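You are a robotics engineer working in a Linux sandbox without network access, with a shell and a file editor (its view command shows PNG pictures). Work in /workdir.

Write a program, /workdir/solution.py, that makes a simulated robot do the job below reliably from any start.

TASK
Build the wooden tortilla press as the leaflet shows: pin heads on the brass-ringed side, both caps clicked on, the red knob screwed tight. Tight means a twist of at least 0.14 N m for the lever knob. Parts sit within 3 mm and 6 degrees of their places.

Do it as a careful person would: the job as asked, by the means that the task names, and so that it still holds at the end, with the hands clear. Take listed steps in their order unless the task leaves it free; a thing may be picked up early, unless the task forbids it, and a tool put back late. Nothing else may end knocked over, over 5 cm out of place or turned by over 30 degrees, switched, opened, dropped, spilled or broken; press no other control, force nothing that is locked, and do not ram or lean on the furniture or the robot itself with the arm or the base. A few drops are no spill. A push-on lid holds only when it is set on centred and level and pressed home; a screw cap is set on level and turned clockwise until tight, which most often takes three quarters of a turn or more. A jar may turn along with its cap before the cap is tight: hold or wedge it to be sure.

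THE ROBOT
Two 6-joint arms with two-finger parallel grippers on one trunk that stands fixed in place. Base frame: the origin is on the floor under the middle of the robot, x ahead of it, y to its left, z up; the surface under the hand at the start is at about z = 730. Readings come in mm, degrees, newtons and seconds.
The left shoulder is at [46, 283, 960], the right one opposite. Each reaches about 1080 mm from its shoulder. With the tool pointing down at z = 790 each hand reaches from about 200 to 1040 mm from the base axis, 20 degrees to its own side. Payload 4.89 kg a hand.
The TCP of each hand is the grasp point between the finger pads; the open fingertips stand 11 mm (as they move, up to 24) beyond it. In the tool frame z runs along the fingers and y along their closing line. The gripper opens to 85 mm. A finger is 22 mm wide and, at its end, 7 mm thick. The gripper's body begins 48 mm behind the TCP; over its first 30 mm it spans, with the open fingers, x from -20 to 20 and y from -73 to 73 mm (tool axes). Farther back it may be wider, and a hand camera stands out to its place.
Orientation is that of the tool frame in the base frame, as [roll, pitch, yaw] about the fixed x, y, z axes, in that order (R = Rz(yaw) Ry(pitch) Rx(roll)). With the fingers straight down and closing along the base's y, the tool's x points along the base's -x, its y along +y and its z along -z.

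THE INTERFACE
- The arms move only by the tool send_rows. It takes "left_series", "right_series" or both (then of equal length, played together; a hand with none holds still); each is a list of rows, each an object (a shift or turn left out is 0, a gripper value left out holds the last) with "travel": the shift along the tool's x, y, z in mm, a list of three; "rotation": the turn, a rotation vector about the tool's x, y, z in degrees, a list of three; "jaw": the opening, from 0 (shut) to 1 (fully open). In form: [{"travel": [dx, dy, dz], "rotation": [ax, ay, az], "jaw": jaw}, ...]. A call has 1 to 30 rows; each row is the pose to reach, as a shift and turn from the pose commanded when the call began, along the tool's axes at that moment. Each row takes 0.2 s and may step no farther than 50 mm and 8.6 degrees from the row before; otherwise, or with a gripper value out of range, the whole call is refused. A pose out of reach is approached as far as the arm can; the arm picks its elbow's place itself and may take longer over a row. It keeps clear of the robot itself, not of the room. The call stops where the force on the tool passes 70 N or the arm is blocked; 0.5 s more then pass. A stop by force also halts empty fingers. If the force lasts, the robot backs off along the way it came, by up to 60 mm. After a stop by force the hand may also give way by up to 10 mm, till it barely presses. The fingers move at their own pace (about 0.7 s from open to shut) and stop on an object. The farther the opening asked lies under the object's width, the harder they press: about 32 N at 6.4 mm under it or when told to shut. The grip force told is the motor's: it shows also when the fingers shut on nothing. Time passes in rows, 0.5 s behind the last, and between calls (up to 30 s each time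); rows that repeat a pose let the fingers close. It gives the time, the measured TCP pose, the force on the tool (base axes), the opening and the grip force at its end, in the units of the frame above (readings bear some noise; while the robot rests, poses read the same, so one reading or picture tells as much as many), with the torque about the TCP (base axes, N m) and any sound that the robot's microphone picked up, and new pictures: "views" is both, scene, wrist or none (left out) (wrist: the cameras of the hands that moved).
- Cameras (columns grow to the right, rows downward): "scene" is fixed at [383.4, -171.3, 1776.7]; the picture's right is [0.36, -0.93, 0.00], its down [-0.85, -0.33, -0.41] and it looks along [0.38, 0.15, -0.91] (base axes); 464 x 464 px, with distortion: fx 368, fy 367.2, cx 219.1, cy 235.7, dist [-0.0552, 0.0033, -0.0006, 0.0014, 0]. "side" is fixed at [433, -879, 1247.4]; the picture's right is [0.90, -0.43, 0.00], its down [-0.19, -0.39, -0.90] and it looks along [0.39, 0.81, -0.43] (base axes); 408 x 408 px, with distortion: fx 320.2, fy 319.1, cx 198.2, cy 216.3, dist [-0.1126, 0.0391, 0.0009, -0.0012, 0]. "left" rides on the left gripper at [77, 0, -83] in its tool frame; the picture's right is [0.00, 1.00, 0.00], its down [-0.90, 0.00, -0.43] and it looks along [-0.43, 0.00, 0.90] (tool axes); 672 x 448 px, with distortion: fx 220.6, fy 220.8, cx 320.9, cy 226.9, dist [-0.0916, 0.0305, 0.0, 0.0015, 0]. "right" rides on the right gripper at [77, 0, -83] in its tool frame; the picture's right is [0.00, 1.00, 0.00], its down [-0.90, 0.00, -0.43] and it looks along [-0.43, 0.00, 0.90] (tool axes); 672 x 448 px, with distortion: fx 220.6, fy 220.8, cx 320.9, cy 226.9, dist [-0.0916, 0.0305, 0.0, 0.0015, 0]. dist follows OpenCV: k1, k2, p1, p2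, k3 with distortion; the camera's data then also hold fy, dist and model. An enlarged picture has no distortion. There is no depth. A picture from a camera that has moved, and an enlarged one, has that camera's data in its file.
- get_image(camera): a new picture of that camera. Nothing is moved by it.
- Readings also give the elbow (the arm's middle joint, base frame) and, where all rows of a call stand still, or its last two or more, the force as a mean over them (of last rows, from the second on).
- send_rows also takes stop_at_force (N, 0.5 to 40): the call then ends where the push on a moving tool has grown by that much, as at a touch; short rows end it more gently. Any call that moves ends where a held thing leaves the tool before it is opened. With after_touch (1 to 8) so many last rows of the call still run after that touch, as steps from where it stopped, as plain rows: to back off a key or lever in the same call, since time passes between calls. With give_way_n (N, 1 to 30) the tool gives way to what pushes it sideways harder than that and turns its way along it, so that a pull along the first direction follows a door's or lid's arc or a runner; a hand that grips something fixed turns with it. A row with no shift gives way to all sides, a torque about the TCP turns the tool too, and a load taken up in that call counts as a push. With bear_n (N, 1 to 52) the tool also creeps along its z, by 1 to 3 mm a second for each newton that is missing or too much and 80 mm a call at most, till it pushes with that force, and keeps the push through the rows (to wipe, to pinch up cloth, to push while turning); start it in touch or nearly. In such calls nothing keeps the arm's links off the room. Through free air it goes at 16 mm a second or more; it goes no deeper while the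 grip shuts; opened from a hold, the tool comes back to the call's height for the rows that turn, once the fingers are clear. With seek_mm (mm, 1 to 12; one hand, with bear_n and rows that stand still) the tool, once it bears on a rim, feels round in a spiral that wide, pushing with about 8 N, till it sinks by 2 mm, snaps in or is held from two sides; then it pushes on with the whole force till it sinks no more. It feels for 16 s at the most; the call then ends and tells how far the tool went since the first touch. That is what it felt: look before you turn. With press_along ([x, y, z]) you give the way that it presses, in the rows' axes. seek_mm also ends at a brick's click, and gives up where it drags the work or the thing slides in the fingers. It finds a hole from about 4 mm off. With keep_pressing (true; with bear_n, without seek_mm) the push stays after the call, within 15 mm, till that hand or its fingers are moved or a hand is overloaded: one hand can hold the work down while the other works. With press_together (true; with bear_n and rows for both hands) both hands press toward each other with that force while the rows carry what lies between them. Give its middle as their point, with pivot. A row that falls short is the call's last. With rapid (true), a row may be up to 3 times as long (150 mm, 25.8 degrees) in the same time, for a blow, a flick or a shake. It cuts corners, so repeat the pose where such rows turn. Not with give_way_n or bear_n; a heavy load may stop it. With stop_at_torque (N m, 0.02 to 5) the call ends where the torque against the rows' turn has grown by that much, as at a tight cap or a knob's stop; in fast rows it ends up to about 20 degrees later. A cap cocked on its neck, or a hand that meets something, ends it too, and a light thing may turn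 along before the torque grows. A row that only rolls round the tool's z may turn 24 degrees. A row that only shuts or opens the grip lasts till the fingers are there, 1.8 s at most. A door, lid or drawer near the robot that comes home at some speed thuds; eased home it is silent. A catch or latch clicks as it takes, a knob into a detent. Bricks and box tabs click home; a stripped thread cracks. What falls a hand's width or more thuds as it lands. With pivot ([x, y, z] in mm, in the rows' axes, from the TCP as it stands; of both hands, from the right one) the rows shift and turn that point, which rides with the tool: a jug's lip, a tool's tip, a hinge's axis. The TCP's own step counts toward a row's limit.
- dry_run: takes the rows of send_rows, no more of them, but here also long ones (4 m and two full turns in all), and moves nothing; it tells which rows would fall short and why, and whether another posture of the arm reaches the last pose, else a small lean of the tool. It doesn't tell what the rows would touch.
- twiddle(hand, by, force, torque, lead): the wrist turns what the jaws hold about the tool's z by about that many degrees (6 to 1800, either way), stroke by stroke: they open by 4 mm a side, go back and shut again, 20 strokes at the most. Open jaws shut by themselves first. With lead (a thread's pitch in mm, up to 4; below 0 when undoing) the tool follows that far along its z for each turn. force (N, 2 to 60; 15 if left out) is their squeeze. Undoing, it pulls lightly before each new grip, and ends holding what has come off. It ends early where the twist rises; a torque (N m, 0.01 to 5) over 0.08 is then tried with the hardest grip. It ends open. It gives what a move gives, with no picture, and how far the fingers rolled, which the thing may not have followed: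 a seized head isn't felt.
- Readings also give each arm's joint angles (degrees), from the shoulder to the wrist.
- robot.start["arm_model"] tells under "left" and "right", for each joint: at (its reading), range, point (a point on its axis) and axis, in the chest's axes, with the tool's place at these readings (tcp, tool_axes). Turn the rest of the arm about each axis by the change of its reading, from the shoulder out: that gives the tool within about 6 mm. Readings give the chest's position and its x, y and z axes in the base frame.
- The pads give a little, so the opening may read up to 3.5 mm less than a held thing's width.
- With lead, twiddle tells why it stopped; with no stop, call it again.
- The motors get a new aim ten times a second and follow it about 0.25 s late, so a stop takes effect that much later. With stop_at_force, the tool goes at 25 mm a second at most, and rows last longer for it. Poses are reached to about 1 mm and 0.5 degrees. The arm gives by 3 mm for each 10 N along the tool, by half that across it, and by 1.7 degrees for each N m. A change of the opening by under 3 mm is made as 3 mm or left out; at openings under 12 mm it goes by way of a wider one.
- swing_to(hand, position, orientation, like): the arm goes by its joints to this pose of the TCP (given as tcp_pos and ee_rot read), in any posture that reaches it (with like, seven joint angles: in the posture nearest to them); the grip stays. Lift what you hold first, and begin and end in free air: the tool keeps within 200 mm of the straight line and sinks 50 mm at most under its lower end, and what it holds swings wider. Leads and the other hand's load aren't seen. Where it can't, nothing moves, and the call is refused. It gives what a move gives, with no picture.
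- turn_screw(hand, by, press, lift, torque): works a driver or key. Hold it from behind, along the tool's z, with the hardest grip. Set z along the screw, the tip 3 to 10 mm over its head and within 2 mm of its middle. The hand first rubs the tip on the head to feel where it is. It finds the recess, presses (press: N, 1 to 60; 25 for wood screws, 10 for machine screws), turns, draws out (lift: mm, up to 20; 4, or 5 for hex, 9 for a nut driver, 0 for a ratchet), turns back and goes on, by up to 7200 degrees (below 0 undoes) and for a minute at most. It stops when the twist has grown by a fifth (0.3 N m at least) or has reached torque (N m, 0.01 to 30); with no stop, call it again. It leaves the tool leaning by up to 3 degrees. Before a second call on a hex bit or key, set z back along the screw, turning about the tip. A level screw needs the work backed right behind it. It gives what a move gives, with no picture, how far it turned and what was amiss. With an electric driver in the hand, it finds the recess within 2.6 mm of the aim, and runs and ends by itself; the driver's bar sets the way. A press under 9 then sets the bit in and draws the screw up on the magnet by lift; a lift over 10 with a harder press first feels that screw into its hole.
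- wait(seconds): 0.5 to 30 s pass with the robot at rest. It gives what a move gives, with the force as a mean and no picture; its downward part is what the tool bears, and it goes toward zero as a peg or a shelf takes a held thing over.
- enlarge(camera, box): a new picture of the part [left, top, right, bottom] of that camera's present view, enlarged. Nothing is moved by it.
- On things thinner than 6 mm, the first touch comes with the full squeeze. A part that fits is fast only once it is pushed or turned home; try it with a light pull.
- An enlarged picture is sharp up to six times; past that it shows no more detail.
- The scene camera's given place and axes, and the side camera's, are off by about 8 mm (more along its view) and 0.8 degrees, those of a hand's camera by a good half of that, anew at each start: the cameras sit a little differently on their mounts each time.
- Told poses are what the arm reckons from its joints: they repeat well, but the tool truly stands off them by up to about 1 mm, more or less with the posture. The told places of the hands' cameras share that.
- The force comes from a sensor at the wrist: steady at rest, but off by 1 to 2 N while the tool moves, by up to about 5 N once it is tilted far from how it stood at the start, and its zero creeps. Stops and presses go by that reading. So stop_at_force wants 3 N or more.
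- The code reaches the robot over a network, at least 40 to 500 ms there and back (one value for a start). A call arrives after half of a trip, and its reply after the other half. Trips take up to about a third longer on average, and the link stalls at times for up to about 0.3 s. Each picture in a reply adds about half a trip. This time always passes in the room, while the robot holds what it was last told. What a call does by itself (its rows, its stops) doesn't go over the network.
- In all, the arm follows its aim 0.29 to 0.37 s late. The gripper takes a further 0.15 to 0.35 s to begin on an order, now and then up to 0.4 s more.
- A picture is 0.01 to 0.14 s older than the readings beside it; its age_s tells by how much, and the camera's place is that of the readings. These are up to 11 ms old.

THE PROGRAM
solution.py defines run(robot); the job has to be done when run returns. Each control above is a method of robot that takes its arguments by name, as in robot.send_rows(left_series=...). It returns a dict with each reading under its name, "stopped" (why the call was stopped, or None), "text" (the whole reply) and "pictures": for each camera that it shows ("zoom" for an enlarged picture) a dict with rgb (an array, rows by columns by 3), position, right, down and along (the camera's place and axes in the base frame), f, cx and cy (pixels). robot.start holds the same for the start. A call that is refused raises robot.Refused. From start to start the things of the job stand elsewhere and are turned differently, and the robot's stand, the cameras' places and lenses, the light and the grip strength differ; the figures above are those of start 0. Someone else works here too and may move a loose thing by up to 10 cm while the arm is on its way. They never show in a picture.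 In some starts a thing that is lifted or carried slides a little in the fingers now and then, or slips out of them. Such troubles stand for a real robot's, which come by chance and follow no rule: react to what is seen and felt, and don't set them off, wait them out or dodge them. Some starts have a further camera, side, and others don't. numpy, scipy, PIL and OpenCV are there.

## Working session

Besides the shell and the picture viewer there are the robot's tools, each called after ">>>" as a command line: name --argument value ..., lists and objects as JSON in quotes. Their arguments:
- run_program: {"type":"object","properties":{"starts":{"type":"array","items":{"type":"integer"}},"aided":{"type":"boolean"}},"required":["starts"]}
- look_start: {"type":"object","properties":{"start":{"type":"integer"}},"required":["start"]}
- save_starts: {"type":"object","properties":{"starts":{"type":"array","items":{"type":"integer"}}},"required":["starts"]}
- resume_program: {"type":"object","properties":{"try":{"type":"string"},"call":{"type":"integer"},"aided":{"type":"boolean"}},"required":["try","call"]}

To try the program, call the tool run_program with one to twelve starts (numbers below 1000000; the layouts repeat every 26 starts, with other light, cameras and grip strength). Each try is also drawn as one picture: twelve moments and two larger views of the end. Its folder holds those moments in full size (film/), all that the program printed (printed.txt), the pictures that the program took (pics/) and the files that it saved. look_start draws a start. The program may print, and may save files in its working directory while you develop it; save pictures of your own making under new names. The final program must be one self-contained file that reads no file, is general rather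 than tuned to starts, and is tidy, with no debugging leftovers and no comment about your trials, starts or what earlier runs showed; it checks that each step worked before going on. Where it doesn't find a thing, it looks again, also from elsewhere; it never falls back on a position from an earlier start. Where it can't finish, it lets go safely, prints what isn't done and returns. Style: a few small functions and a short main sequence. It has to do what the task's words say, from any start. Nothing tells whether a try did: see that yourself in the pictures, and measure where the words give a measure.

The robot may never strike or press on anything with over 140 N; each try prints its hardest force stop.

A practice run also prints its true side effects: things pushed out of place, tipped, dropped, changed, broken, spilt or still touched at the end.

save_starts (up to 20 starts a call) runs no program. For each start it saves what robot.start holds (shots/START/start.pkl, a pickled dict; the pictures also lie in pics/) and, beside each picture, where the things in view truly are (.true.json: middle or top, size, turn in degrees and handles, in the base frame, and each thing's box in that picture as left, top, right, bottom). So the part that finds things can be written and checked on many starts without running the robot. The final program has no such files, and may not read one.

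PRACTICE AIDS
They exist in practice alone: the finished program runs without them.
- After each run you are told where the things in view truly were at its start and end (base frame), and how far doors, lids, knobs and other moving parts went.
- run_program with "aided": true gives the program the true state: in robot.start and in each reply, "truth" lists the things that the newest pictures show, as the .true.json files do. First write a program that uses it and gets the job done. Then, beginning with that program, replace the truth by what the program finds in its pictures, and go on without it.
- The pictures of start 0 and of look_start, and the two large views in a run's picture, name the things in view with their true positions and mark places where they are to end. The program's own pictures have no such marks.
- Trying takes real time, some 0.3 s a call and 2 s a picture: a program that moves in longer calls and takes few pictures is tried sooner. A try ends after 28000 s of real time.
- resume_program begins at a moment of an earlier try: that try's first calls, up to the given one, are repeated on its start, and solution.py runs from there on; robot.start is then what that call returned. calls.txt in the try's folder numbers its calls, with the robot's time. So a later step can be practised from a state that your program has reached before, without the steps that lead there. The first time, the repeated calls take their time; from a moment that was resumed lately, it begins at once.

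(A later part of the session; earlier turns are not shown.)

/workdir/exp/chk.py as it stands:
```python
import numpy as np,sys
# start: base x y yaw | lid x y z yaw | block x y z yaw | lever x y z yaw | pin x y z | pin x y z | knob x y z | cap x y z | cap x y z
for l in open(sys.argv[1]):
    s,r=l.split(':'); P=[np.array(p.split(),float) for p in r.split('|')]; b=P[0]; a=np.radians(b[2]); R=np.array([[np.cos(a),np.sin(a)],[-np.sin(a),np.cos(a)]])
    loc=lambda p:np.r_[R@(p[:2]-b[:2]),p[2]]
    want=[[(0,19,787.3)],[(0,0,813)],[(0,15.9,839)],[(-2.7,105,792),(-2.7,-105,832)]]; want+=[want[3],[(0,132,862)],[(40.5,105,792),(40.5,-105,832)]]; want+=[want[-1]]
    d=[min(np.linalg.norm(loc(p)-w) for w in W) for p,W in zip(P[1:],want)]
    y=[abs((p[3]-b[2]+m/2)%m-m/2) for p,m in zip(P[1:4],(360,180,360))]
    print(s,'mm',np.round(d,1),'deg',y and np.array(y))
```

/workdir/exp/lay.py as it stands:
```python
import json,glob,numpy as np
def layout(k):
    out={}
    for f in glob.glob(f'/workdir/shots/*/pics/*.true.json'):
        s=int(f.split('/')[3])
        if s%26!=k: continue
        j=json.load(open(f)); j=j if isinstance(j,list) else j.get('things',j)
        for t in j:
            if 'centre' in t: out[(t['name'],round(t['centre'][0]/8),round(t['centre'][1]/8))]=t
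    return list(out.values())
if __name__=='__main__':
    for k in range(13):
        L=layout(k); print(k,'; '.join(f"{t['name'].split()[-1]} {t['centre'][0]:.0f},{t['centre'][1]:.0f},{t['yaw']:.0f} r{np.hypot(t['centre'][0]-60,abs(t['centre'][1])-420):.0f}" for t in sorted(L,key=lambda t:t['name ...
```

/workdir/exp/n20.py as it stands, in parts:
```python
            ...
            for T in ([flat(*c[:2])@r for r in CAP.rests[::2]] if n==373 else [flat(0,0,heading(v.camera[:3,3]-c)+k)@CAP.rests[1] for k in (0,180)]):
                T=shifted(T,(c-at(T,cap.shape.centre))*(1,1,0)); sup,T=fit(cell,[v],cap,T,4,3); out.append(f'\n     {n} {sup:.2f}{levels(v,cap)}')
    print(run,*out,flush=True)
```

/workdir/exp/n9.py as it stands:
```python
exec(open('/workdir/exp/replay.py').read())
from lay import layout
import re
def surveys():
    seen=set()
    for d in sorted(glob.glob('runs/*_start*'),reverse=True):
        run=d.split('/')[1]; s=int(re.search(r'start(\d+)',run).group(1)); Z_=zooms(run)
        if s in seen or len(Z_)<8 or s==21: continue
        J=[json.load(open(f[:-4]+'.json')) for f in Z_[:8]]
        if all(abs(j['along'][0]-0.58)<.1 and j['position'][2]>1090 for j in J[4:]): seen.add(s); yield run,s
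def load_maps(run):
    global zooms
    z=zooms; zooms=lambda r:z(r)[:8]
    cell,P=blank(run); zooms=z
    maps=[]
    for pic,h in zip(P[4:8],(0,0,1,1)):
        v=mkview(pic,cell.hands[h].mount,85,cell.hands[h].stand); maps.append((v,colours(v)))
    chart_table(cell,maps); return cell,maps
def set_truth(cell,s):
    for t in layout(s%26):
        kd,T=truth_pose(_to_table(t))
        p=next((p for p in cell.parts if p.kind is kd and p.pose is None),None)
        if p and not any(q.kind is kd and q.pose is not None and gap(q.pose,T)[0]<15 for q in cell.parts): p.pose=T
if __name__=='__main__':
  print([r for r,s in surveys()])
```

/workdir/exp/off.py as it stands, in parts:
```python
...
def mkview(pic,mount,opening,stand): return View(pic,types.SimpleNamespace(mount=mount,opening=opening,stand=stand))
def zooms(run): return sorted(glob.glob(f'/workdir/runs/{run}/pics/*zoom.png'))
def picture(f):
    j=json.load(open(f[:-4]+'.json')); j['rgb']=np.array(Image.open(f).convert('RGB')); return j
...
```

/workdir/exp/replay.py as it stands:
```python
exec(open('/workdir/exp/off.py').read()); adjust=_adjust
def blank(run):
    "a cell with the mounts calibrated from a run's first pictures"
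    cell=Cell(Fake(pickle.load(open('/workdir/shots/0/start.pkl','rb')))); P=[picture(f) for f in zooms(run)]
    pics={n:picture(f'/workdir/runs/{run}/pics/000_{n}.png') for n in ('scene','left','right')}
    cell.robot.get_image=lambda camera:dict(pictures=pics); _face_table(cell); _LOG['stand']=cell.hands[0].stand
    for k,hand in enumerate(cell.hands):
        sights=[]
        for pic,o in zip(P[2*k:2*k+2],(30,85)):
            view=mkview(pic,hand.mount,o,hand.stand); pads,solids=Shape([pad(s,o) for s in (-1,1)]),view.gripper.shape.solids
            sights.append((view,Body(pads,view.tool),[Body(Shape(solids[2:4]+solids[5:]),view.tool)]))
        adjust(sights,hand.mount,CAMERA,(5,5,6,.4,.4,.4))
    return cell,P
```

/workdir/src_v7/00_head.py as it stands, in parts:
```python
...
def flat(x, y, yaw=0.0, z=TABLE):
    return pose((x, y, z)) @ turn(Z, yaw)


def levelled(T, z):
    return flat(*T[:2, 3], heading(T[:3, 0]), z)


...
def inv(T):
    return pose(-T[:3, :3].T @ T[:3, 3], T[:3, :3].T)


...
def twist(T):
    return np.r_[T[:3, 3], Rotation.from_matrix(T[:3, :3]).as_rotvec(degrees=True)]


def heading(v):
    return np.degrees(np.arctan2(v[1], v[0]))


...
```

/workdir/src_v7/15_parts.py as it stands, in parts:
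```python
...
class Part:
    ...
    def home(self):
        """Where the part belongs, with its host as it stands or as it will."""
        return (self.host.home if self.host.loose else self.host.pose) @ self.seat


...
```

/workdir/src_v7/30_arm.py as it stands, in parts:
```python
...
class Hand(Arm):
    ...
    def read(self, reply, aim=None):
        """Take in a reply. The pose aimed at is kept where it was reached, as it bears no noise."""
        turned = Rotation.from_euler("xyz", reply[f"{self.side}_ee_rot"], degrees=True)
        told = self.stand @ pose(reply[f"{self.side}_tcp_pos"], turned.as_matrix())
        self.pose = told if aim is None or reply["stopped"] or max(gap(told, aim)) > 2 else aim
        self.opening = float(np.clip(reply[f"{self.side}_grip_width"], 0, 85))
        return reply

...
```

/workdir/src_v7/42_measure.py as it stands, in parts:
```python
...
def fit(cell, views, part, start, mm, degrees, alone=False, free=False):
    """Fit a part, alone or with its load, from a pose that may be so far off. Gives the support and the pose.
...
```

```bash
cd /workdir && python exp/chk.py v/ends.txt; sed -n 1535,1665p solution.py; ls src; cat build.sh; tail -n 40 runs/043_start325/calls.txt
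```

```text
101 mm [0.8 1.  0.9 0.6 0.7 0.6 0.1 0.3] deg [0. 0. 0.]
102 mm [0.8 1.  0.4 0.6 0.8 0.5 0.8 0.4] deg [0. 0. 0.]
103 mm [0.4 1.  0.8 0.7 1.  0.2 1.4 1.5] deg [0. 0. 0.]
125 mm [0.7 0.  0.9 0.6 0.4 1.8 0.6 0.3] deg [0. 0. 0.]
119 mm [0.3 1.  1.6 1.4 0.2 2.1 0.3 1.4] deg [0. 0. 0.]
120 mm [0.5 1.  1.4 1.1 0.7 2.6 1.  1. ] deg [1. 1. 1.]
208 mm [0.8 1.  0.5 0.9 0.1 0.5 0.3 0.6] deg [0. 0. 0.]
209 mm [1.1 0.  1.7 1.7 1.2 1.8 1.8 1.7] deg [1. 0. 1.]
210 mm [0.4 0.  1.1 1.  1.1 1.8 1.  1.4] deg [0. 1. 0.]
211 mm [0.4 1.  1.4 1.7 0.4 2.8 1.  1.6] deg [0. 0. 1.]
212 mm [0.8 1.  1.1 0.8 0.8 1.  0.4 0.3] deg [0. 0. 0.]
213 mm [0.9 1.4 0.4 1.3 0.7 0.3 1.  1.5] deg [1. 1. 0.]
214 mm [0.3 1.4 0.7 0.7 1.9 0.8 0.5 2.3] deg [1. 0. 1.]
215 mm [1.  0.  0.4 0.6 1.7 1.  0.8 1.3] deg [0. 1. 0.]
    base, start, site = cell.base, cell.base.pose, building_site(cell)
    room = sweep(start, site)
    for part in in_the_way(cell, start, site):
        base.pose = site
        goals, press = seats(cell, part, []), press_before(cell, part)
        base.pose = start
        shift(cell, part, goals, room + press)
    holds = list(product(cell.hands, BASE.grips))
    plan = room and best_plan(picks(cell, base, start, holds), picks(cell, base, site, holds))
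    if plan and take(cell, plan, base):
        plan.hand.bring(site, 8, stop_at_force=20)
        release(plan.hand, hover(base))


# ---------------------------------------------------------------- the leaflet's steps

def lay_on(cell, part):
    hand, seat = fetch(cell, part)
    if not push_in(cell, hand, seat, 14, 6, -9):
        back_out(hand, "finds nothing to rest on")
    part.pose = part.host.pose @ seat
    release(hand, hover(part), part.host)


def push_pin(cell, pin):
    true_up(cell, cell.before(pin))
    hand, seat = fetch(cell, pin)
    push_in(cell, hand, seat, 5, 4, -3)
    pin.pose = cell.base.pose @ seat
    release(hand, 40 * pin.pose[:3, 2], cell.base)


def back_pin(cell, hand, pin):
    """Set the shut fingertips against the head of a pin."""
    grip = min((pin.home @ spin @ PIN.grips[0].pose for spin in PIN.spins), key=hand.strain)
    outward, corners = pin.home[:3, 2], (pad(1, 0).corners * (1, 0, 1)) @ grip[:3, :3].T
    touch = pose(at(pin.home, (0, 0, 16)) - corners[(corners @ outward).argmin()], grip[:3, :3])
    travel(cell, hand, shifted(touch, 15 * outward), 0)
    hand.move(shifted(touch, -2 * outward), 1, stop_at_force=3)


def click_cap(cell, cap):
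    hand, seat = fetch(cell, cap)
    helper = cell.other(hand)
    back_pin(cell, helper, cell.before(cap))
    push_in(cell, hand, seat, 6, 5, 1)
    outward = cap.home[:3, 2]
    steps = np.linspace(0.8, 20, 25)[:, None] * outward
    reply = cell.robot.send_rows(**hand.rows([shifted(hand.pose, -step) for step in steps]),
                                 **helper.rows([shifted(helper.pose, step) for step in steps]), stop_at_force=30)
    hand.read(reply), helper.read(reply)
    helper.move(shifted(helper.pose, -20 * outward))
    if "snap" not in reply["text"]:
        back_out(hand, "did not click on")
    cap.pose = cell.base.pose @ seat
    release(hand, 40 * outward, cell.base)


def start_knob(cell, knob):
    """Set the knob on its stud and give it a first turn under a light push."""
    hand, _ = fetch(cell, knob)
    hand.roll(-160)
    seat = knob.seat @ turn(Z, heading((inv(knob.host.pose) @ knob.pose)[:3, 0]))
    push_in(cell, hand, seat, 5, 8, 0)
    hand.roll(160, bear_n=6)
    knob.pose = shifted(knob.home, 5 * Z)
    release(hand, hover(knob), knob.host)


def tighten(cell, knob):
    """Screw the knob down until it is tight, with the lever held straight in its fork."""
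    hand, lever = take_fitted(cell, knob, KNOB.grips[:1]), knob.host
    place = at(lever.home @ knob.seat, KNOB.grips[0].pose[:3, 3] + Z)
    for _ in range(8):
        hand.move(pose(place, hand.pose[:3, :3]), 2, stop_at_force=8)
        text = hand.read(cell.robot.twiddle(hand=hand.side, by=720, force=15, torque=TIGHT, lead=1.0))["text"]
        if "shut on nothing" in text:
            knob.ride(None)
            knob.lose("fell off")
        if "torque asked" in text:
            hand.move(shifted(hand.pose, hover(knob)))
            knob.pose = knob.home
            inspect(cell)
            return true_up(cell, lever)
    raise Trouble("the knob does not get tight")


STEPS = {LID: lay_on, BLOCK: lay_on, LEVER: lay_on, PIN: push_pin, CAP: click_cap, KNOB: start_knob}


def build(cell):
    if cell.top is None:
        face_table(cell)
    for hand in cell.hands:
        if hand.mount.pose is CAMERA:
            calibrate(cell, hand)
    survey(cell)
    slide_base(cell)
    inspect(cell)
    for part in cell.parts:
        if part.loose:
            STEPS[part.kind](cell, part)
            inspect(cell)
    tighten(cell, cell.parts[-1])


def let_go(cell):
    """Put back what is held, and take the hands clear of the work."""
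    for hand in sorted(cell.hands, key=lambda hand: hand.part is not None):
        with suppress(Trouble, cell.robot.Refused):
            if hand.part:
                set_down(cell, hand, hand.plan.source)
        with suppress(Trouble, cell.robot.Refused):
            if hand.part:
                hand.move(shifted(hand.pose, -200 * Z), 5, stop_at_force=12)
                hand.leave()
            hand.jaws(hand.opening + LET_GO)
            park(cell, hand)


def run(robot):
    cell, setbacks = Cell(robot), Counter()
    while setbacks.total() < 30 and max(setbacks.values(), default=0) < 7:
        try:
            return build(cell)
        except (Trouble, robot.Refused) as trouble:
            print("Setback:", trouble)
            setbacks[str(trouble)] += 1
        finally:
            let_go(cell)
    print("Not done:", *[f"fitting the {part.name}," for part in cell.parts if part.loose], "tightening the knob")
00_head.py
10_shapes.py
12_gripper.py
15_parts.py
20_vision.py
30_arm.py
40_plan.py
42_measure.py
45_find.py
70_job.py
#!/bin/bash
# usage: build.sh [dev files...]
cd /workdir; python - "$@" <<'P'
import glob,sys
s='\n\n'.join(open(f).read().strip('\n')+'\n' for f in sorted(glob.glob('src/*.py')))
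for f in sys.argv[1:]: s+='\n'+open(f).read()
open('solution.py','w').write(s); compile(s,'solution.py','exec'); print(s.count('\n'),'lines')
P
447 1178.0 s send_rows
448 1181.3 s send_rows
449 1185.5 s send_rows
450 1187.4 s send_rows
451 1188.7 s send_rows
452 1195.6 s send_rows
453 1201.1 s send_rows
454 1202.2 s wait
455 1202.3 s enlarge
456 1205.3 s send_rows
457 1206.4 s wait
458 1206.5 s enlarge
459 1207.6 s send_rows
460 1210.5 s send_rows
461 1212.3 s send_rows
462 1213.7 s send_rows
463 1267.1 s twiddle
464 1268.2 s send_rows
465 1322.5 s twiddle
466 1323.4 s send_rows
467 1363.3 s twiddle
468 1364.6 s send_rows
469 1366.8 s send_rows
470 1367.8 s wait
471 1367.9 s enlarge
472 1370.2 s send_rows
473 1371.3 s wait
474 1371.4 s enlarge
475 1372.5 s send_rows
476 1377.4 s send_rows
477 1379.4 s send_rows
478 1380.3 s send_rows
479 1381.8 s send_rows
480 1383.5 s send_rows
481 1385.3 s send_rows
482 1386.4 s wait
483 1386.5 s enlarge
484 1388.5 s send_rows
485 1389.8 s send_rows
486 1395.8 s send_rows
```

```bash
cd /workdir && grep -n "def true_up" -A32 solution.py; grep -n "def take_fitted" -A22 solution.py; grep -n "def inspect" -A32 solution.py; grep -n "def home" -B2 -A8 solution.py; cat exp/n21.py exp/m7.py; cat lg.sh
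```

```text
1521:def true_up(cell, part):
1522-    """Shift the lid or the lever on the press until it lies straight at its seat."""
1523-    for _ in range(3):
1524-        if (abs(twist(inv(part.home) @ part.pose))[[0, 1, 5]] < (1.5, 1.0, 0.7)).all():
1525-            return
1526-        hand = take_fitted(cell, part, part.kind.grips)
1527-        hand.move(part.home @ inv(part.pose) @ hand.pose)
1528-        part.pose = part.home
1529-        release(hand, hover(part))
1530-        inspect(cell)
1531-
1532-
1533-def slide_base(cell):
1534-    """Slide the base to where the hands can do all the fitting, after clearing its way."""
1535-    base, start, site = cell.base, cell.base.pose, building_site(cell)
1536-    room = sweep(start, site)
1537-    for part in in_the_way(cell, start, site):
1538-        base.pose = site
1539-        goals, press = seats(cell, part, []), press_before(cell, part)
1540-        base.pose = start
1541-        shift(cell, part, goals, room + press)
1542-    holds = list(product(cell.hands, BASE.grips))
1543-    plan = room and best_plan(picks(cell, base, start, holds), picks(cell, base, site, holds))
1544-    if plan and take(cell, plan, base):
1545-        plan.hand.bring(site, 8, stop_at_force=20)
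1546-        release(plan.hand, hover(base))
1547-
1548-
1549-# ---------------------------------------------------------------- the leaflet's steps
1550-
1551-def lay_on(cell, part):
1552-    hand, seat = fetch(cell, part)
1553-    if not push_in(cell, hand, seat, 14, 6, -9):
1511:def take_fitted(cell, part, grips):
1512-    """Grip a part that is to stay on the press. Gives the hand."""
1513-    options = picks(cell, part, part.pose, product(cell.hands, grips))
1514-    plan = best_plan(options, options)
1515-    if plan is None or not take(cell, plan, part):
1516-        raise Trouble(f"the {part.name} is out of reach")
1517-    plan.hand.leave(part.host)
1518-    return plan.hand
1519-
1520-
1521-def true_up(cell, part):
1522-    """Shift the lid or the lever on the press until it lies straight at its seat."""
1523-    for _ in range(3):
1524-        if (abs(twist(inv(part.home) @ part.pose))[[0, 1, 5]] < (1.5, 1.0, 0.7)).all():
1525-            return
1526-        hand = take_fitted(cell, part, part.kind.grips)
1527-        hand.move(part.home @ inv(part.pose) @ hand.pose)
1528-        part.pose = part.home
1529-        release(hand, hover(part))
1530-        inspect(cell)
1531-
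1532-
1533-def slide_base(cell):
1143:def inspect(cell):
1144-    """Measure the press from above, and how the lid and the lever lie on it."""
1145-    view = measure(cell, go_above(cell, cell.base), cell.base)
1146-    for part in load(cell, cell.base):
1147-        if part.big:
1148-            start = part.pose if part is cell.base else levelled(part.pose, part.home[2, 3])
1149-            fit(cell, [view], part, start, 2, 1, alone=True)
1150-
1151-
1152-def aim(cell, hand, seat):
1153-    """Bring the held part by eye before its seat. Gives the seat's pose."""
1154-    part, base = hand.part, cell.base
1155-    size = 30 if part.kind in (PIN, CAP) else 80
1156-    for _ in range(4):
1157-        region = at(part.host.pose @ seat, list(product((-size, size), (-size, size), (0,))))
1158-        view = hand.look(np.vstack([region, around(part, 0)]), 1.0 if part.big else 0.7)
1159-        if fit_held(cell, view, hand) < 0.62 or gap(inv(part.offset), hand.plan.grip.pose)[1] > 7:
1160-            raise Trouble(f"the {part.name} has shifted in the fingers")
1161-        if fit(cell, [view], base, base.pose, 1.5, 0.5)[0] < 0.4:
1162-            base.lose("is not where it was")
1163-        if part.host is not base:
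1164-            fit(cell, [view], part.host, part.host.pose, 0.7, 0.2)
1165-        wanted = part.host.pose @ seat @ pose((0, 0, part.run))
1166-        distance, angle = gap(part.pose, wanted)
1167-        hand.bring(wanted)
1168-        if distance < 1.5 and angle < 1:
1169-            break
1170-    return part.host.pose @ seat
1171-
1172-
1173-# ---------------------------------------------------------------- finding
1174-
1175-STEP = 2.5
393-
394-    @property
395:    def home(self):
396-        """Where the part belongs, with its host as it stands or as it will."""
397-        return (self.host.home if self.host.loose else self.host.pose) @ self.seat
398-
399-
400-def kit():
401-    """The parts in the leaflet's order."""
402-    base = Part("base", BASE)
403-    lid = Part("lid", LID, base, pose((0, 0, 28)), 105)
import os
__name__='x'; exec(open('/workdir/exp/n9.py').read())
run='040_start230'
cell,maps=load_maps(run); set_truth(cell,230); chart_clutter(cell,maps)
base,lid,pin,cap,block,lever,pin2,cap2,knob=cell.parts
S=cell.hands[0].stand
print([at(inv(S),p.pose[:3,3]).round() for p in (pin,pin2,cap,cap2)])
calls=[int(l.split()[0]) for l in open(f'runs/{run}/calls.txt') if 'enlarge' in l]
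for c,f in zip(calls,zooms(run)):
    if 170<c<196: j=json.load(open(f[:-4]+'.json')); print(c,f,np.round(j['position']))
if cap.pose[0,3]>cap2.pose[0,3]: cap2.pose=cap.pose
pin.pose=pin2.pose=None; locate(cell,pin,maps); locate(cell,pin2,maps); pin2.pose=min((pin.pose,pin2.pose),key=lambda T:T[0,3]); print(pin2.pose.round(2))
base.pose=S@flat(717,-113,-93)
for p in cell.parts[1:6]: p.carrier=p.host; p.offset=p.seat
os.chdir('v'); _LOG['call']=230; cell.robot.start['pictures']={n:picture(f'/workdir/runs/{run}/pics/000_{n}.png') for n in ('left','right')}; _save(cell,'x')
for _n in ('take','shift','aim','slide_base','search','drag','let_go','back_pin','set_down','true_up'): _trace(_n)
_survey=survey
def survey(cell):
    _LOG['on']=False
    try:
        if cell.top is not None: _save(cell,'survey')
        return _survey(cell)
    finally:
        _LOG['on']=True
        print('   found:',*[f"{p.name} {'-' if p.pose is None else _off(p)};" for p in cell.parts if p.carrier is None])
def _step(f):
    def g(cell,part):
        _save(cell,f.__name__+' '+part.name); f(cell,part)
    return g
for _k in STEPS: STEPS[_k]=_step(STEPS[_k])
tighten=_step(tighten)
def _true(p):
    T=[t for t in _LOG['truth'] if truth_pose(t)[0] is p.kind]
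    c=at(p.pose,p.shape.centre)
    return min(T,key=lambda t:np.linalg.norm(c-t['centre'])) if T else None
def _off(p):
    t=_true(p)
    return '?' if t is None else f"{(t['centre']-at(p.pose,p.shape.centre)).round(1)} t{t['tilt']}"
_fit_held=fit_held
def fit_held(cell,view,hand):
    a=_off(hand.part); s=_fit_held(cell,view,hand); print('   held',hand.part.name,'true-believed',a,'->',_off(hand.part),'base',_off(cell.base)); return s
_measure=measure
def measure(cell,hand,part):
    try:
        return _measure(cell,hand,part)
    finally: _LOG['on']=True; print('   measured',part.name,'true-believed',_off(part),f'/{np.degrees(np.arccos(part.pose[2,2].clip(-1,1))):.0f}',*(['off seat',twist(inv(part.home)@part.pose)] if part.carrier else []))
_examine=examine
def examine(cell,part,views):
    s,T=_examine(cell,part,views); P=part.pose; part.pose=T
    print(f'   examined {part.name} {len(views)} views sup {s:.2f} at',at(T,part.shape.centre).round(0),f'tilt {np.degrees(np.arccos(T[2,2].clip(-1,1))):.0f} off',_off(part))
    if views:
        _LOG['n']+=1; _overlay(views[0],[sight(cell,views[0],part)[1:]+((255,255,0),)],f"o{_LOG['n']:03d}.png"); print(f"     o{_LOG['n']:03d}")
    part.pose=P; return s,T
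_inspect=inspect
def inspect(cell):
    print(f">> #{_LOG['call']} inspect"); _inspect(cell)
    for p in load(cell,cell.base)[1:]:
        if p.big:
            t,b=_true(p),_true(cell.base)
            rel=(at(inv(flat(*b['centre'][:2],b['yaw'])),t['centre'])-at(p.seat,p.shape.centre))[:2] if t and b else '?'
            print('   lies',p.name,twist(inv(p.home)@p.pose)[[0,1,5]],'true',rel)
_travel=travel
def travel(cell,hand,goal,opening=None):
    try: _travel(cell,hand,goal,opening)
    except Trouble as e:
        if 'no clear' in str(e): _save(cell,'noway'); print('   noway',hand.side,goal.round(3).tolist(),opening)
        raise
_run=run
def _verdict(robot):
    things=robot.get_image(camera='scene').get('truth',[])+_LOG['truth']
    b=next((t for t in things if t['name']=='press base'),None)
    if not b: return
    parts=kit(); base=parts[0]; base.pose=flat(*b['centre'][:2],b['yaw']); out=[]
    for p in parts[1:]:
        c=at(p.home,p.shape.centre); T=[t for t in things if truth_pose(t)[0] is p.kind]
        T=[t for t in T if np.linalg.norm(c-t['centre'])<20][:1]
        out.append(f"{p.name.split()[-1]} "+(','.join(f'{v:.0f}' for v in (T[0]['centre']-c)@base.pose[:3,:3]).replace('-0','0') if T else 'OFF'))
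    _say('end:','; '.join(out))
def run(robot):
    robot=_Spy(robot); cell=_load(robot,'/workdir/v/state230.pkl'); _LOG['call']=0
    base,lid,pin,cap,block,lever,pin2,cap2,knob=cell.parts
    del SEARCH[3:]
    inspect(cell)
    try: push_pin(cell,pin2)
    except Trouble as t: _say(t)
    _say(_LOG['truth'][:0])
_fh=fit_held
def fit_held(cell,view,hand):
    s=_fh(cell,view,hand); t=_true(hand.part); b=_true(cell.base); ax=hand.part.pose[:3,2]
    print('   believed axis heading',round(heading(ax),2),'pitch',round(np.degrees(np.arcsin(ax[2])),2),'in grip',twist(hand.plan.grip.pose@hand.part.offset),'base yaw',round(heading(cell.base.pose[:3,0]),2),'| true',{k:t[k] for k in t if k not in('name','box')},b.get('yaw'))
    return s
#!/bin/bash
# lg.sh run from to : log lines between two call numbers
python - "$@" <<'Q'
import sys,re
on=False; a,b=int(sys.argv[2]),int(sys.argv[3]); n=0
for l in open(f'/workdir/runs/{sys.argv[1]}/log.txt'):
    m=re.search(r'#(\d+)|call (\d+)',l)
    if m: n=int(m.group(1) or m.group(2))
    if a<=n<=b and 'found:' not in l or 'found:' in l and a<=n<=b and len(sys.argv)>4:
        l=re.sub(r' +',' ',l.strip()); l=re.sub(r' T\[.*?\]','',l); l=l.replace('send_rows ','').replace("'stop_at_force': ",'').replace('true-believed','err').replace('stopped in row','row').replace('[ ','[').replace(' ]',']')
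        l=re.sub(r'\((left|right) hand\)','',l); l=re.sub(r'(-?\d+\.\d)\d',r'\1',l)
        print(l[:230 if 'found' not in l else 400])
Q
```

```bash
cd /workdir && cat exp/n9.py | head -60; cat dev_common.py | head -120; sed -n 398,420p solution.py; grep -n "^def fit(" -A45 solution.py; grep -n "^def measure" -A25 solution.py; grep -n "^def release" -A18 solution.py; grep -n "^LEVER" -A8 solution.py
```

```text
exec(open('/workdir/exp/replay.py').read())
from lay import layout
import re
def surveys():
    seen=set()
    for d in sorted(glob.glob('runs/*_start*'),reverse=True):
        run=d.split('/')[1]; s=int(re.search(r'start(\d+)',run).group(1)); Z_=zooms(run)
        if s in seen or len(Z_)<8 or s==21: continue
        J=[json.load(open(f[:-4]+'.json')) for f in Z_[:8]]
        if all(abs(j['along'][0]-0.58)<.1 and j['position'][2]>1090 for j in J[4:]): seen.add(s); yield run,s
def load_maps(run):
    global zooms
    z=zooms; zooms=lambda r:z(r)[:8]
    cell,P=blank(run); zooms=z
    maps=[]
    for pic,h in zip(P[4:8],(0,0,1,1)):
        v=mkview(pic,cell.hands[h].mount,85,cell.hands[h].stand); maps.append((v,colours(v)))
    chart_table(cell,maps); return cell,maps
def set_truth(cell,s):
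    for t in layout(s%26):
        kd,T=truth_pose(_to_table(t))
        p=next((p for p in cell.parts if p.kind is kd and p.pose is None),None)
        if p and not any(q.kind is kd and q.pose is not None and gap(q.pose,T)[0]<15 for q in cell.parts): p.pose=T
if __name__=='__main__':
  print([r for r,s in surveys()])


# ================================================================ development hooks
import time as _time, sys as _sys
np.set_printoptions(precision=2, suppress=True, linewidth=200)
_LOG = dict(n=0, call=0, truth=[])
_say = print
def print(*a, **k):
    with open('log.txt', 'a') as f: _say(*a, **k, file=f)
    if a and isinstance(a[0], str) and a[0] in ('Setback:', 'Not done:'): _say(f"#{_LOG['call']}", *[str(x)[:110] for x in a[1:]])
_adjust = adjust
def _name(b): return getattr(b, 'name', 'body')
def _overlay(view, items, name):
    im = np.ascontiguousarray(view.picture['rgb'][..., ::-1]).copy()
    for b, others, colour in items:
        eye = at(inv(b.pose), view.camera[:3, 3])
        scale = view.picture['f'] / max(np.linalg.norm(b.shape.centre - eye), .8 * b.shape.radius)
        p, _, _, l = b.shape.outline(eye, 5 / scale)
        seen = view.shows(at(b.pose, l), [b, *others])
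        for u, v in view.pixels(at(b.pose, p[seen])).round().astype(int): im[v, u] = colour; im[v, u + 1] = colour
    cv2.imwrite(name, im)
def adjust(sights, mover, frame, tolerances):
    before = mover.pose
    s = _adjust(sights, mover, frame, tolerances)
    if mover is not sights[0][0].mount and _LOG.get('on', True):
        v, b, o = sights[0]
        if not hasattr(v, 'tag'):
            _LOG['n'] += 1; v.tag = f"o{_LOG['n']:03d}"; v.items = {}
        for _, c, o in sights: v.items[c] = (c, o, (0, 0, 255) if isinstance(getattr(c, 'carrier', None), Hand) else (255, 255, 0))
        _overlay(v, v.items.values(), v.tag + '.png')
        print(f"   fit {v.tag} f{v.picture['f']:.0f} {_name(b)} sup {s:.2f}", twist(inv(before) @ mover.pose))
    return s
_LOG['stand'] = np.eye(4)
def _to_table(t): return dict(t, centre=at(_LOG['stand'], t['centre']).round(1).tolist(), yaw=t.get('yaw', 0) + heading(_LOG['stand'][:3, 0])) if 'centre' in t else t
_face_table = face_table
def face_table(cell):
    _face_table(cell); _LOG['stand'] = cell.hands[0].stand; _LOG['truth'] = []; print('stand', twist(inv(_LOG['stand'])))
class _Spy:
    def __init__(s, robot): s.robot = robot
    def __getattr__(s, k):
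        f = getattr(s.robot, k)
        if k == 'start': return dict(f, pictures=_LOG.get('pictures') or f['pictures'])
        if k == 'Refused': return f
        def g(**kw):
            r = f(**kw); _LOG['call'] += 1; _LOG['last'] = r
            if r.get('truth'): r['truth'] = [_to_table(t) for t in r['truth']]
            if r.get('truth') and k in ('enlarge', 'get_image'):
                new = r['truth']; _LOG['truth'] = new + [t for t in _LOG['truth'] if not any(n['name'] == t['name'] and (t['name'] not in ('hinge pin', 'pin cap') or np.linalg.norm(np.subtract(n['centre'], t['centre'])) < 10) for n in new)][:20]
            if k in ('enlarge', 'get_image', 'wait'): return r
            opts = {a: b for a, b in kw.items() if not a.endswith('_series')}
            sides = [a[:-7] for a in kw if a.endswith('_series')] or [kw.get('hand', 'left')]
            extra = [l for l in r['text'].split('\n') if not l.startswith(('left', 'right', 'chest', 'time_s', 'truth')) and 'joints allow' not in l and not l.startswith('hardest') and l.strip()]
            if 'leant' in r['text'] or 'thud' in r['text'] or 'crack' in r['text']: _say(f"#{_LOG['call']}", extra[0][:80])
            if opts or extra or r['stopped']:
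                print(f" #{_LOG['call']} {k} {opts}", *[f"{d[0]} p{np.array(r[d+'_tcp_pos'])} F{np.array(r[d+'_force'])} T{np.array(r[d+'_torque'])} w{r[d+'_grip_width']}" for d in sides], ' / '.join(extra).replace('the force on the tool changed by as much as was asked; the commanded pose now lies on the row\'s line, as far along as the tool got','touch')[:400])
            return r
        return g
def _trace(name):
    f = globals()[name]
    def g(*a, **k):
        print(f">> #{_LOG['call']} {name}", *[_name(x) if isinstance(x, (Body, Part)) else x.side if isinstance(x, Hand) else f"[{x.hand.side} cost {x.cost:.1f} grip {x.grip.cost:.1f} to {x.goal[:3,3]}]" if isinstance(x, Plan) else '' for x in a])
        return f(*a, **k)
    globals()[name] = g
def truth_pose(t):
    k = {'press base': BASE, 'press lid': LID, 'pressure block': BLOCK, 'press lever': LEVER, 'hinge pin': PIN, 'lever knob': KNOB, 'pin cap': CAP}.get(t['name'])
    if k is None: return None, None
    T = flat(*t['centre'][:2], t['yaw'] + 90 * (k is PIN)) @ k.rests[0]
    return k, shifted(T, (t['centre'] - at(T, k.shape.centre)) * (1, 1, 0))

import pickle as _pickle
def _save(cell, tag):
    ref = lambda c: None if c is None else ('h', c.side) if isinstance(c, Hand) else ('p', c.name)
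    _pickle.dump(dict(parts=[(ref(p.carrier), p.offset) for p in cell.parts], lost=[p.lost for p in cell.parts], mounts=[h.mount.pose for h in cell.hands], hands=[(h.pose,h.opening) for h in cell.hands], call=_LOG['call'], n=_LOG['n'], stand=cell.hands[0].stand,
        table=(cell.edge, cell.top, cell.clutter), pictures={k: dict(v, rgb=None) for k, v in cell.robot.start['pictures'].items()}), open(f'state{_LOG["call"]}.pkl', 'wb'))
    print(f'== checkpoint {tag} call {_LOG["call"]}')
def _load(robot, f):
    d = _pickle.load(open(f, 'rb')); _LOG.update(pictures=d['pictures'], call=d['call'], n=d['n'])
    cell = Cell(robot); cell.edge, cell.top, cell.clutter = d['table']
    for h, m in zip(cell.hands, d['mounts']): h.mount.pose = m; _LOG['stand'] = h.stand = d['stand']; h.read(robot.start)
    for p, (c, o) in zip(cell.parts, d['parts']):
        p.carrier = None if c is None else next(x for x in cell.hands if x.side == c[1]) if c[0] == 'h' else next(x for x in cell.parts if x.name == c[1])
        p.offset = o
        if c and c[0] == 'h': p.carrier.part = p
    for p, n in zip(cell.parts, d.get('lost', [n > 1 for n in d.get('doubts', [])])): p.lost = n and p.carrier is None
    return cell
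def _truth(*names):
    r = _LOG['last']
    print('   truth:', *[f"{t['name']} {t.get('centre')} y{t.get('yaw')};" for t in r.get('truth', []) if any(n in t['name'] for n in names)])


def kit():
    """The parts in the leaflet's order."""
    base = Part("base", BASE)
    lid = Part("lid", LID, base, pose((0, 0, 28)), 105)
    block = Part("block", BLOCK, lid, pose((0, 0, 48)), 25)
    lever = Part("lever", LEVER, base, pose((0, 0, 90)), 45)
    knob = Part("knob", KNOB, lever, pose((0, 132, 26)), 30)
    low, tall = ([Part(f"{name} pin", PIN, base, pose((-32.2, *hinge)) @ turn(Y, -90), 95),
                  Part(f"{name} cap", CAP, base, pose((32, *hinge)) @ turn(Y, 90), 22)]
                 for name, hinge in (("lid", LOW), ("lever", TALL)))
    return [base, lid, *low, block, lever, *tall, knob]


# ---------------------------------------------------------------- pictures

CAMERA = pose((77, 0, -83)) @ turn(Y, -25.5) @ turn(Z, 90)
PICTURE = np.array([672, 448])
TRIALS = np.random.default_rng(0).uniform(-2, 2, (5000, 6))

Probe = namedtuple("Probe", "points slopes weights scale offsets strength places")

1014:def fit(cell, views, part, start, mm, degrees, alone=False, free=False):
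1015-    """Fit a part, alone or with its load, from a pose that may be so far off. Gives the support and the pose.
1016-    Unless it is free it keeps its height and its lean; but the height of a big part takes up the arm's own error."""
1017-    height, lean = (mm, degrees) if free else (1.5 if part.big and not part.carrier else 0.5, 0.05)
1018-    part.pose = start if free else settled(part, start)
1019-    sights = [sight(cell, view, body) for view in views for body in ([part] if alone else load(cell, part))]
1020-    support = adjust(sights, part, pose(at(part.pose, part.shape.centre)), (mm, mm, height, lean, lean, degrees))
1021-    if part.kind is LEVER and mm > 3:  # its long edges outweigh its ends, so these get a pass of their own
1022-        support = adjust(sights, part, part.pose @ pose(part.shape.centre), (0.3, 1.5 * mm, 0.3, 0.05, 0.05, 0.05))
1023-    return support, part.pose
1024-
1025-
1026-def in_sight(cell, view, part):
1027-    """How much of a part's outline the view shows."""
1028-    probe = view.probe(*sight(cell, view, part)[1:], 1)
1029-    return probe.weights.sum() if probe else 0
1030-
1031-
1032-def best_fits(cell, views, part, starts, mm, degrees, free):
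1033-    """Fits from several poses, the one that explains the most edges first: (evidence, support, pose).
1034-    Each view judges a fit after a small shift of its own, as the views do not quite agree."""
1035-    fits = []
1036-    for start in starts:
1037-        _, T = fit(cell, views, part, start, mm, degrees, free=free)
1038-        supports, amounts = np.array([(fit(cell, [view], part, T, 0.7, 0.2)[0], in_sight(cell, view, part))
1039-                                      for view in views]).T
1040-        fits.append(((supports - 0.55) @ amounts, np.average(supports, weights=amounts + 1), T))
1041-    return sorted(fits, key=first, reverse=True)
1042-
1043-
1044-def fit_held(cell, view, hand):
1045-    """Fit the part between the pads; it may have slid down, and a long one along and askew. Gives the support."""
1046-    part, start, normal = hand.part, hand.part.pose, hand.pose[:3, 1]
1047-    level = unit(np.cross(normal, Z))
1048-    frame = pose(at(hand.pose, (0, 0, fingertip(hand.opening) - 11)), np.c_[level, normal, np.cross(level, normal)])
1049-    slid = 3 if part.big or part.kind is BLOCK else 0.5, 0.3, 3, 0.5, 0.3 if part.kind in (CAP, KNOB) else 2.5, 0.5
1050-    fits = []
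1051-    for tolerances, doubt in (((0.5, 0.3, 0.5, 0.5, 0.3, 0.5), 0.0), (slid, 0.02)):
1052-        part.pose = start
1053-        fits.append((adjust([sight(cell, view, part)], part, frame, tolerances) - doubt, part.pose))
1054-    support, part.pose = max(fits, key=first)
1055-    return support
1056-
1057-
1058-def around(part, margin):
1059-    return at(part.pose, part.shape.corners + margin * np.sign(part.shape.corners - part.shape.centre))
1094:def measure(cell, hand, part):
1095-    """Look at a part from close by and correct its pose; a fitted one is measured with the whole press."""
1096-    view = hand.look(around(part, 12))
1097-    part = part if part.carrier is None else cell.base
1098-    start, shiny = part.pose, part.kind is PIN
1099-    support, T = fit(cell, [view], part, start, 4, 3)
1100-    if shiny or load(cell, part) == [cell.base]:
1101-        other, turned = fit(cell, [view], part, flips(part, start)[1], 4, 3)
1102-        support, T = (other, turned) if other > support + (0.15 if shiny else 0.05) else (support, T)
1103-    if support < (0.5 if shiny else 0.6):
1104-        part.pose = start
1105-        part.lose("is not where it was")
1106-    part.pose = T
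1107-    check_ends(cell, hand, view, part)
1108-    return view
1109-
1110-
1111-def go_above(cell, part, azimuth=0):
1112-    """Take the handier hand to where its camera looks down on a part. Gives that hand."""
1113-    above = (pose(at(part.pose, part.shape.centre)) @ turn(Z, azimuth)
1114-             @ pose((-60, 0, 180 if part.big else 165)) @ tool(180, 10))
1115-    hand = min(cell.hands, key=lambda hand: min(hand.strain(above), 50) + gap(hand.pose, above)[0] / 100)
1116-    park(cell, cell.other(hand))
1117-    travel(cell, hand, hand.within_reach(above), 85)
1118-    return hand
1119-
1414:def release(hand, way, carrier=None):
1415-    """Open the fingers and draw back along the way; a held part is left to its new carrier."""
1416-    if hand.part:
1417-        hand.leave(carrier)
1418-    hand.jaws(hand.opening + LET_GO)
1419-    hand.move(shifted(hand.pose, way))
1420-
1421-
1422-def set_down(cell, hand, spot):
1423-    part, goal = hand.part, spot @ hand.plan.grip.pose
1424-    travel(cell, hand, shifted(goal, (35 if part.big else 20) * Z))
1425-    hand.move(shifted(goal, -0.5 * Z), 2.5, stop_at_force=12)
1426-    part.pose = spot
1427-    if abs(goal[2, 1]) > 0.6:
1428-        release(hand, -25 * unit(goal[:3, 2] * (1, 1, 0)))
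1429-        part.lose("was left to roll over")
1430-    release(hand, hover(part))
1431-
1432-
325:LEVER = Kind(
326-    Shape([slab((-15.1, 15.1), (-118.2, 150), (0, 26.3), (7, 0, 0, 7), 1.4), *STUD.solids],
327-          [*bores(15.1, -105, 13.2), seam(-90.5, 26)]),
328-    bar_grips(30, (-24, 16, 50), 3)
329-    + [grip for rest, width, floor in ROLLED for grip in rough_grips(rest, width, (0, 16, floor), (90, -90))],
330-    spins(1), [UPRIGHT, *map(first, ROLLED)])
331-PIN = Kind(
332-    Shape([lathe([(9, 0), (9, 15), (8, 16)]), lathe([(2.5, -75), (4, -73.5), (4, 0)], sides=16)]),
333-    round_grips(18, 1.5, [(60, 6, 0), (68, 5.5, 1), (80, 4.5, ROUGH), (105, 5, ROUGH), (-75, 5, ROUGH),
```

```bash
cd /workdir && for d in runs/043_*; do n=$(grep twiddle $d/calls.txt | tail -1 | cut -d' ' -f1); echo "$d last twiddle $n, calls after: $(( $(tail -1 $d/calls.txt | cut -d' ' -f1) - n )), looks after: $(awk -v n=$n '$1>n && /enlarge/' $d/calls.txt | wc -l)"; done; ls runs/043_start325/pics | tail -8; ls runs | tail -30; grep -h "lies lever" runs/03[6-9]*/log.txt runs/04*/log.txt 2>/dev/null | tail -40
```

```text
runs/043_start312 last twiddle 249, calls after: 7, looks after: 1
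runs/043_start314 last twiddle 395, calls after: 8, looks after: 1
runs/043_start316 last twiddle 336, calls after: 11, looks after: 1
runs/043_start318 last twiddle 354, calls after: 7, looks after: 1
runs/043_start322 last twiddle 244, calls after: 7, looks after: 1
runs/043_start324 last twiddle 395, calls after: 9, looks after: 1
runs/043_start325 last twiddle 467, calls after: 19, looks after: 3
runs/043_start327 last twiddle 248, calls after: 7, looks after: 1
runs/043_start329 last twiddle 314, calls after: 7, looks after: 1
runs/043_start332 last twiddle 343, calls after: 11, looks after: 1
runs/043_start333 last twiddle 273, calls after: 7, looks after: 1
runs/043_start335 last twiddle 378, calls after: 19, looks after: 3
511_zoom.json
511_zoom.png
526_zoom.json
526_zoom.png
529_zoom.json
529_zoom.png
538_zoom.json
538_zoom.png
039_start212
039_start213
039_start214
039_start215
040_start216
040_start217
040_start218
040_start219
040_start220
040_start221
040_start222
040_start225
040_start226
040_start227
040_start228
040_start230
041_start230
042_start230
043_start312
043_start314
043_start316
043_start318
043_start322
043_start324
043_start325
043_start327
043_start329
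043_start332
043_start333
043_start335
   lies lever [0.64 0.83 0.11] true [0.47 0.2 ]
   lies lever [0.65 0.8  0.1 ] true [0.47 0.2 ]
   lies lever [0.54 0.14 0.1 ] true [0.47 0.2 ]
   lies lever [ 0.25 -0.41  0.04] true [ 0.32 -0.78]
   lies lever [0.29 0.73 0.31] true [-0.35  1.32]
   lies lever [ 0.27  0.22 -0.1 ] true [-1.07  0.35]
   lies lever [0.3  0.17 0.13] true [0.04 1.2 ]
   lies lever [ 0.38 -0.06 -0.05] true [0.19 0.22]
   lies lever [-0.41 -0.16 -0.02] true [-0.79  0.36]
   lies lever [0.44 0.25 0.1 ] true [0.19 0.22]
   lies lever [ 0.21 -0.01  0.13] true [ 0.21 -0.88]
   lies lever [0.43 0.28 0.2 ] true [ 0.21 -0.88]
```

```bash
cd /workdir && cat exp/replay.py; grep -n "^def load" -A6 solution.py; grep -n "^def gap" -A6 solution.py; grep -n "^def levelled" -A6 solution.py;  grep -n "^def take(" -A45 solution.py; cat runs/043_start325/pics/538_zoom.json
```

```text
exec(open('/workdir/exp/off.py').read()); adjust=_adjust
def blank(run):
    "a cell with the mounts calibrated from a run's first pictures"
    cell=Cell(Fake(pickle.load(open('/workdir/shots/0/start.pkl','rb')))); P=[picture(f) for f in zooms(run)]
    pics={n:picture(f'/workdir/runs/{run}/pics/000_{n}.png') for n in ('scene','left','right')}
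    cell.robot.get_image=lambda camera:dict(pictures=pics); _face_table(cell); _LOG['stand']=cell.hands[0].stand
    for k,hand in enumerate(cell.hands):
        sights=[]
        for pic,o in zip(P[2*k:2*k+2],(30,85)):
            view=mkview(pic,hand.mount,o,hand.stand); pads,solids=Shape([pad(s,o) for s in (-1,1)]),view.gripper.shape.solids
            sights.append((view,Body(pads,view.tool),[Body(Shape(solids[2:4]+solids[5:]),view.tool)]))
        adjust(sights,hand.mount,CAMERA,(5,5,6,.4,.4,.4))
    return cell,P
999:def load(cell, part):
1000-    """A part and all that rides on it."""
1001-    return [body for body in cell.bodies() if body is part or body.rides_on(part)]
1002-
1003-
1004-def lies_flat(T):
1005-    return T[2, 2] > 0.998 and T[2, 3] < TABLE + 12
84:def gap(A, B):
85-    """The distance and the angle between two poses."""
86-    v = twist(inv(A) @ B)
87-    return np.linalg.norm(v[:3]), np.linalg.norm(v[3:])
88-
89-
90-# ---------------------------------------------------------------- shapes
50:def levelled(T, z):
51-    return flat(*T[:2, 3], heading(T[:3, 0]), z)
52-
53-
54-def tool(azimuth, tilt=0.0, lean=0.0):
55-    """The tool pointing down with its camera toward the azimuth; a tilt lifts the camera."""
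56-    return turn(Z, azimuth) @ turn(X, 180 + lean) @ turn(Y, tilt)
1390:def take(cell, plan, part):
1391-    """Grip a part after a second look. Tells whether it did: the part may lie otherwise than planned."""
1392-    hand, grip = plan.hand, plan.grip
1393-    cell.tries[part, (hand, grip)] += 1
1394-    park(cell, cell.other(hand))
1395-    part.pose = plan.source
1396-    travel(cell, hand, shifted(part.pose @ grip.pose, hover(part)), grip.width + SPARE)
1397-    measure(cell, hand, part)
1398-    if max(gap(plan.source, part.pose)) > 15:
1399-        return False
1400-    goal = part.pose @ grip.pose
1401-    hand.move(shifted(goal, hover(part)))
1402-    if hand.move(goal, 5, stop_at_force=8):
1403-        if gap(hand.pose, goal)[0] > 4:
1404-            part.lose("has something in the way of the fingers")
1405-        hand.move(shifted(hand.pose, 2 * Z))
1406-    hand.jaws(0)
1407-    if abs(hand.opening - grip.width) > 4:
1408-        part.ride(part.carrier if part.big else None)
1409-        part.lose("was missed by the fingers")
1410-    hand.part, hand.plan, part.carrier, part.offset = part, plan._replace(source=part.pose), hand, inv(grip.pose)
1411-    return True
1412-
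1413-
1414-def release(hand, way, carrier=None):
1415-    """Open the fingers and draw back along the way; a held part is left to its new carrier."""
1416-    if hand.part:
1417-        hand.leave(carrier)
1418-    hand.jaws(hand.opening + LET_GO)
1419-    hand.move(shifted(hand.pose, way))
1420-
1421-
1422-def set_down(cell, hand, spot):
1423-    part, goal = hand.part, spot @ hand.plan.grip.pose
1424-    travel(cell, hand, shifted(goal, (35 if part.big else 20) * Z))
1425-    hand.move(shifted(goal, -0.5 * Z), 2.5, stop_at_force=12)
1426-    part.pose = spot
1427-    if abs(goal[2, 1]) > 0.6:
1428-        release(hand, -25 * unit(goal[:3, 2] * (1, 1, 0)))
1429-        part.lose("was left to roll over")
1430-    release(hand, hover(part))
1431-
1432-
1433-def drag(cell, part):
1434-    """Draw a part along with the shut fingertips on its top."""
1435-    centre = at(part.pose, part.shape.centre)
{"position": [691.3, -207.3, 1065.8], "right": [-0.0011, 1.0, -0.004], "down": [0.9631, 0.0021, 0.2692], "along": [0.2692, -0.0035, -0.9631], "f": 331.0, "cx": 346.5, "cy": 167.6, "age_s": 0.092}
```

```bash
cd /workdir && mkdir -p v/k && cat > exp/n22.py <<'E'
exec(open('/workdir/exp/replay.py').read())
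D={312:((711,-47),(610,-15),(837,-85)),314:((828,-85),(932,-77),(696,-99)),316:((828,-48),(930,-70),(698,-22)),318:((821,-167),(925,-158),(689,-180)),
322:((718,-196),(613,-201),(850,-185)),324:((732,-97),(837,-95),(600,-101)),325:((815,-208),(917,-187),(684,-235)),327:((721,-26),None,(839,-84)),
329:((823,-114),(927,-126),(691,-103)),332:((841,-28),(945,-23),(709,-37)),333:((579,-424),(475,-436),(710,-407)),335:((731,-105),(630,-74),(858,-141))}
_LOG['on']=False
for s,(b,_,k) in D.items():
    run=f'043_start{s}'; Zs=zooms(run); z=zooms; zooms=lambda r:z(r)[:8]
    cell,_=blank(run); zooms=z
    S=cell.hands[0].stand; cell.top=None
    base,lid,pin,cap,block,lever,pin2,cap2,knob=cell.parts
    for f in Zs[-(3 if s in(325,335) else 1):]:
        pic=picture(f); best=None
        for hand in cell.hands:
            base.pose=S@flat(*b,heading(np.subtract((*k,0),(*b,0)))-90)
            for p in cell.parts[1:]: p.carrier=p.host; p.offset=p.seat
            view=mkview(pic,hand.mount,85,hand.stand)
            sup=fit(cell,[view],base,base.pose,4,3)[0]
            for part in (base,lid,lever):
                fit(cell,[view],part,part.pose if part is base else levelled(part.pose,part.home[2,3]),2,1,alone=True)
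            _say(s,f[-12:-9],hand.side[0],f'{sup:.2f}','lever',twist(inv(lever.home)@lever.pose)[[0,1,5]],'knob',twist(inv(lever.home@knob.seat)@knob.pose)[:3],end=' | ')
        _say()
E
time python exp/n22.py 2>&1 | tail -30
```

```text
312 295 l 0.82 lever [ 0.95 -0.55 -0.26] knob [ 1.54 -0.55  0.13] | 312 295 r 0.81 lever [ 0.87 -0.28 -0.16] knob [ 1.24 -0.29  0.19] | 
314 451 l 0.96 lever [-0.39 -0.21  0.29] knob [-1.05 -0.21  0.13] | 314 451 r 0.96 lever [-0.37 -0.17  0.28] knob [-1.02 -0.16  0.24] | 
316 392 l 0.68 lever [ 0.17 -0.38 -0.22] knob [ 0.67 -0.38  0.08] | 316 392 r 0.80 lever [ 0.57  0.51 -0.2 ] knob [1.03 0.51 0.07] | 
318 408 l 0.62 lever [0.27 0.32 0.28] knob [-0.38  0.32 -0.41] | 318 408 r 0.96 lever [ 0.24 -0.46 -0.07] knob [ 0.39 -0.45  0.22] | 
322 293 l 0.94 lever [0.49 0.53 0.35] knob [-0.33  0.53  0.15] | 322 293 r 0.93 lever [0.29 0.55 0.35] knob [-0.53  0.54  0.16] | 
324 452 l 0.82 lever [-0.4  -0.37 -0.16] knob [-0.03 -0.37  0.45] | 324 452 r 0.54 lever [-0.   -0.16  0.18] knob [-0.41 -0.16 -0.23] | 
325 526 l 0.83 lever [-0.34  0.24  0.44] knob [-1.35  0.24 -0.21] | 325 526 r 0.84 lever [-0.54 -0.1   0.42] knob [-1.5  -0.09  0.11] | 
325 529 l 0.86 lever [-0.45 -0.3   0.27] knob [-1.07 -0.3   0.34] | 325 529 r 0.92 lever [-0.54 -1.14  0.27] knob [-1.15 -1.14  0.46] | 
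325 538 l 0.86 lever [-0.06  0.07 -0.11] knob [ 0.17  0.08 -0.11] | 325 538 r 0.87 lever [-0.42 -0.46 -0.19] knob [ 0.03 -0.45  0.19] | 
327 294 l 0.57 lever [ 1.04 -0.33  0.19] knob [ 0.61 -0.33 -0.19] | 327 294 r 0.86 lever [ 0.64 -0.51  0.15] knob [ 0.29 -0.52  0.07] | 
329 368 l 0.61 lever [-1.57  1.33  0.01] knob [-1.59  1.33 -0.38] | 329 368 r 0.51 lever [0.1  3.59 1.1 ] knob [-2.44  3.57 -0.48] | 
332 401 l 0.91 lever [ 0.28  0.06 -0.11] knob [0.54 0.06 0.19] | 332 401 r 0.93 lever [ 0.07 -0.03 -0.1 ] knob [ 0.29 -0.02  0.28] | 
333 321 l 0.74 lever [ 1.16 -0.16 -0.26] knob [ 1.75 -0.16  0.38] | 333 321 r 0.80 lever [ 0.96 -0.07 -0.21] knob [ 1.45 -0.07  0.34] | 
335 430 l 0.69 lever [ 1.81  1.09 -0.28] knob [2.44 1.09 0.2 ] | 335 430 r 0.72 lever [ 1.28  1.15 -0.26] knob [1.86 1.14 0.21] | 
335 433 l 0.69 lever [ 2.36  0.63 -0.17] knob [2.74 0.63 0.27] | 335 433 r 0.74 lever [ 2.2   0.75 -0.25] knob [2.78 0.75 0.26] | 
335 443 l 0.84 lever [0.74 0.3  0.04] knob [0.65 0.3  0.06] | 335 443 r 0.83 lever [ 0.04  0.44 -0.12] knob [0.3  0.43 0.08] | 
real	0m16.695s
user	0m27.919s
sys	0m0.510s
```

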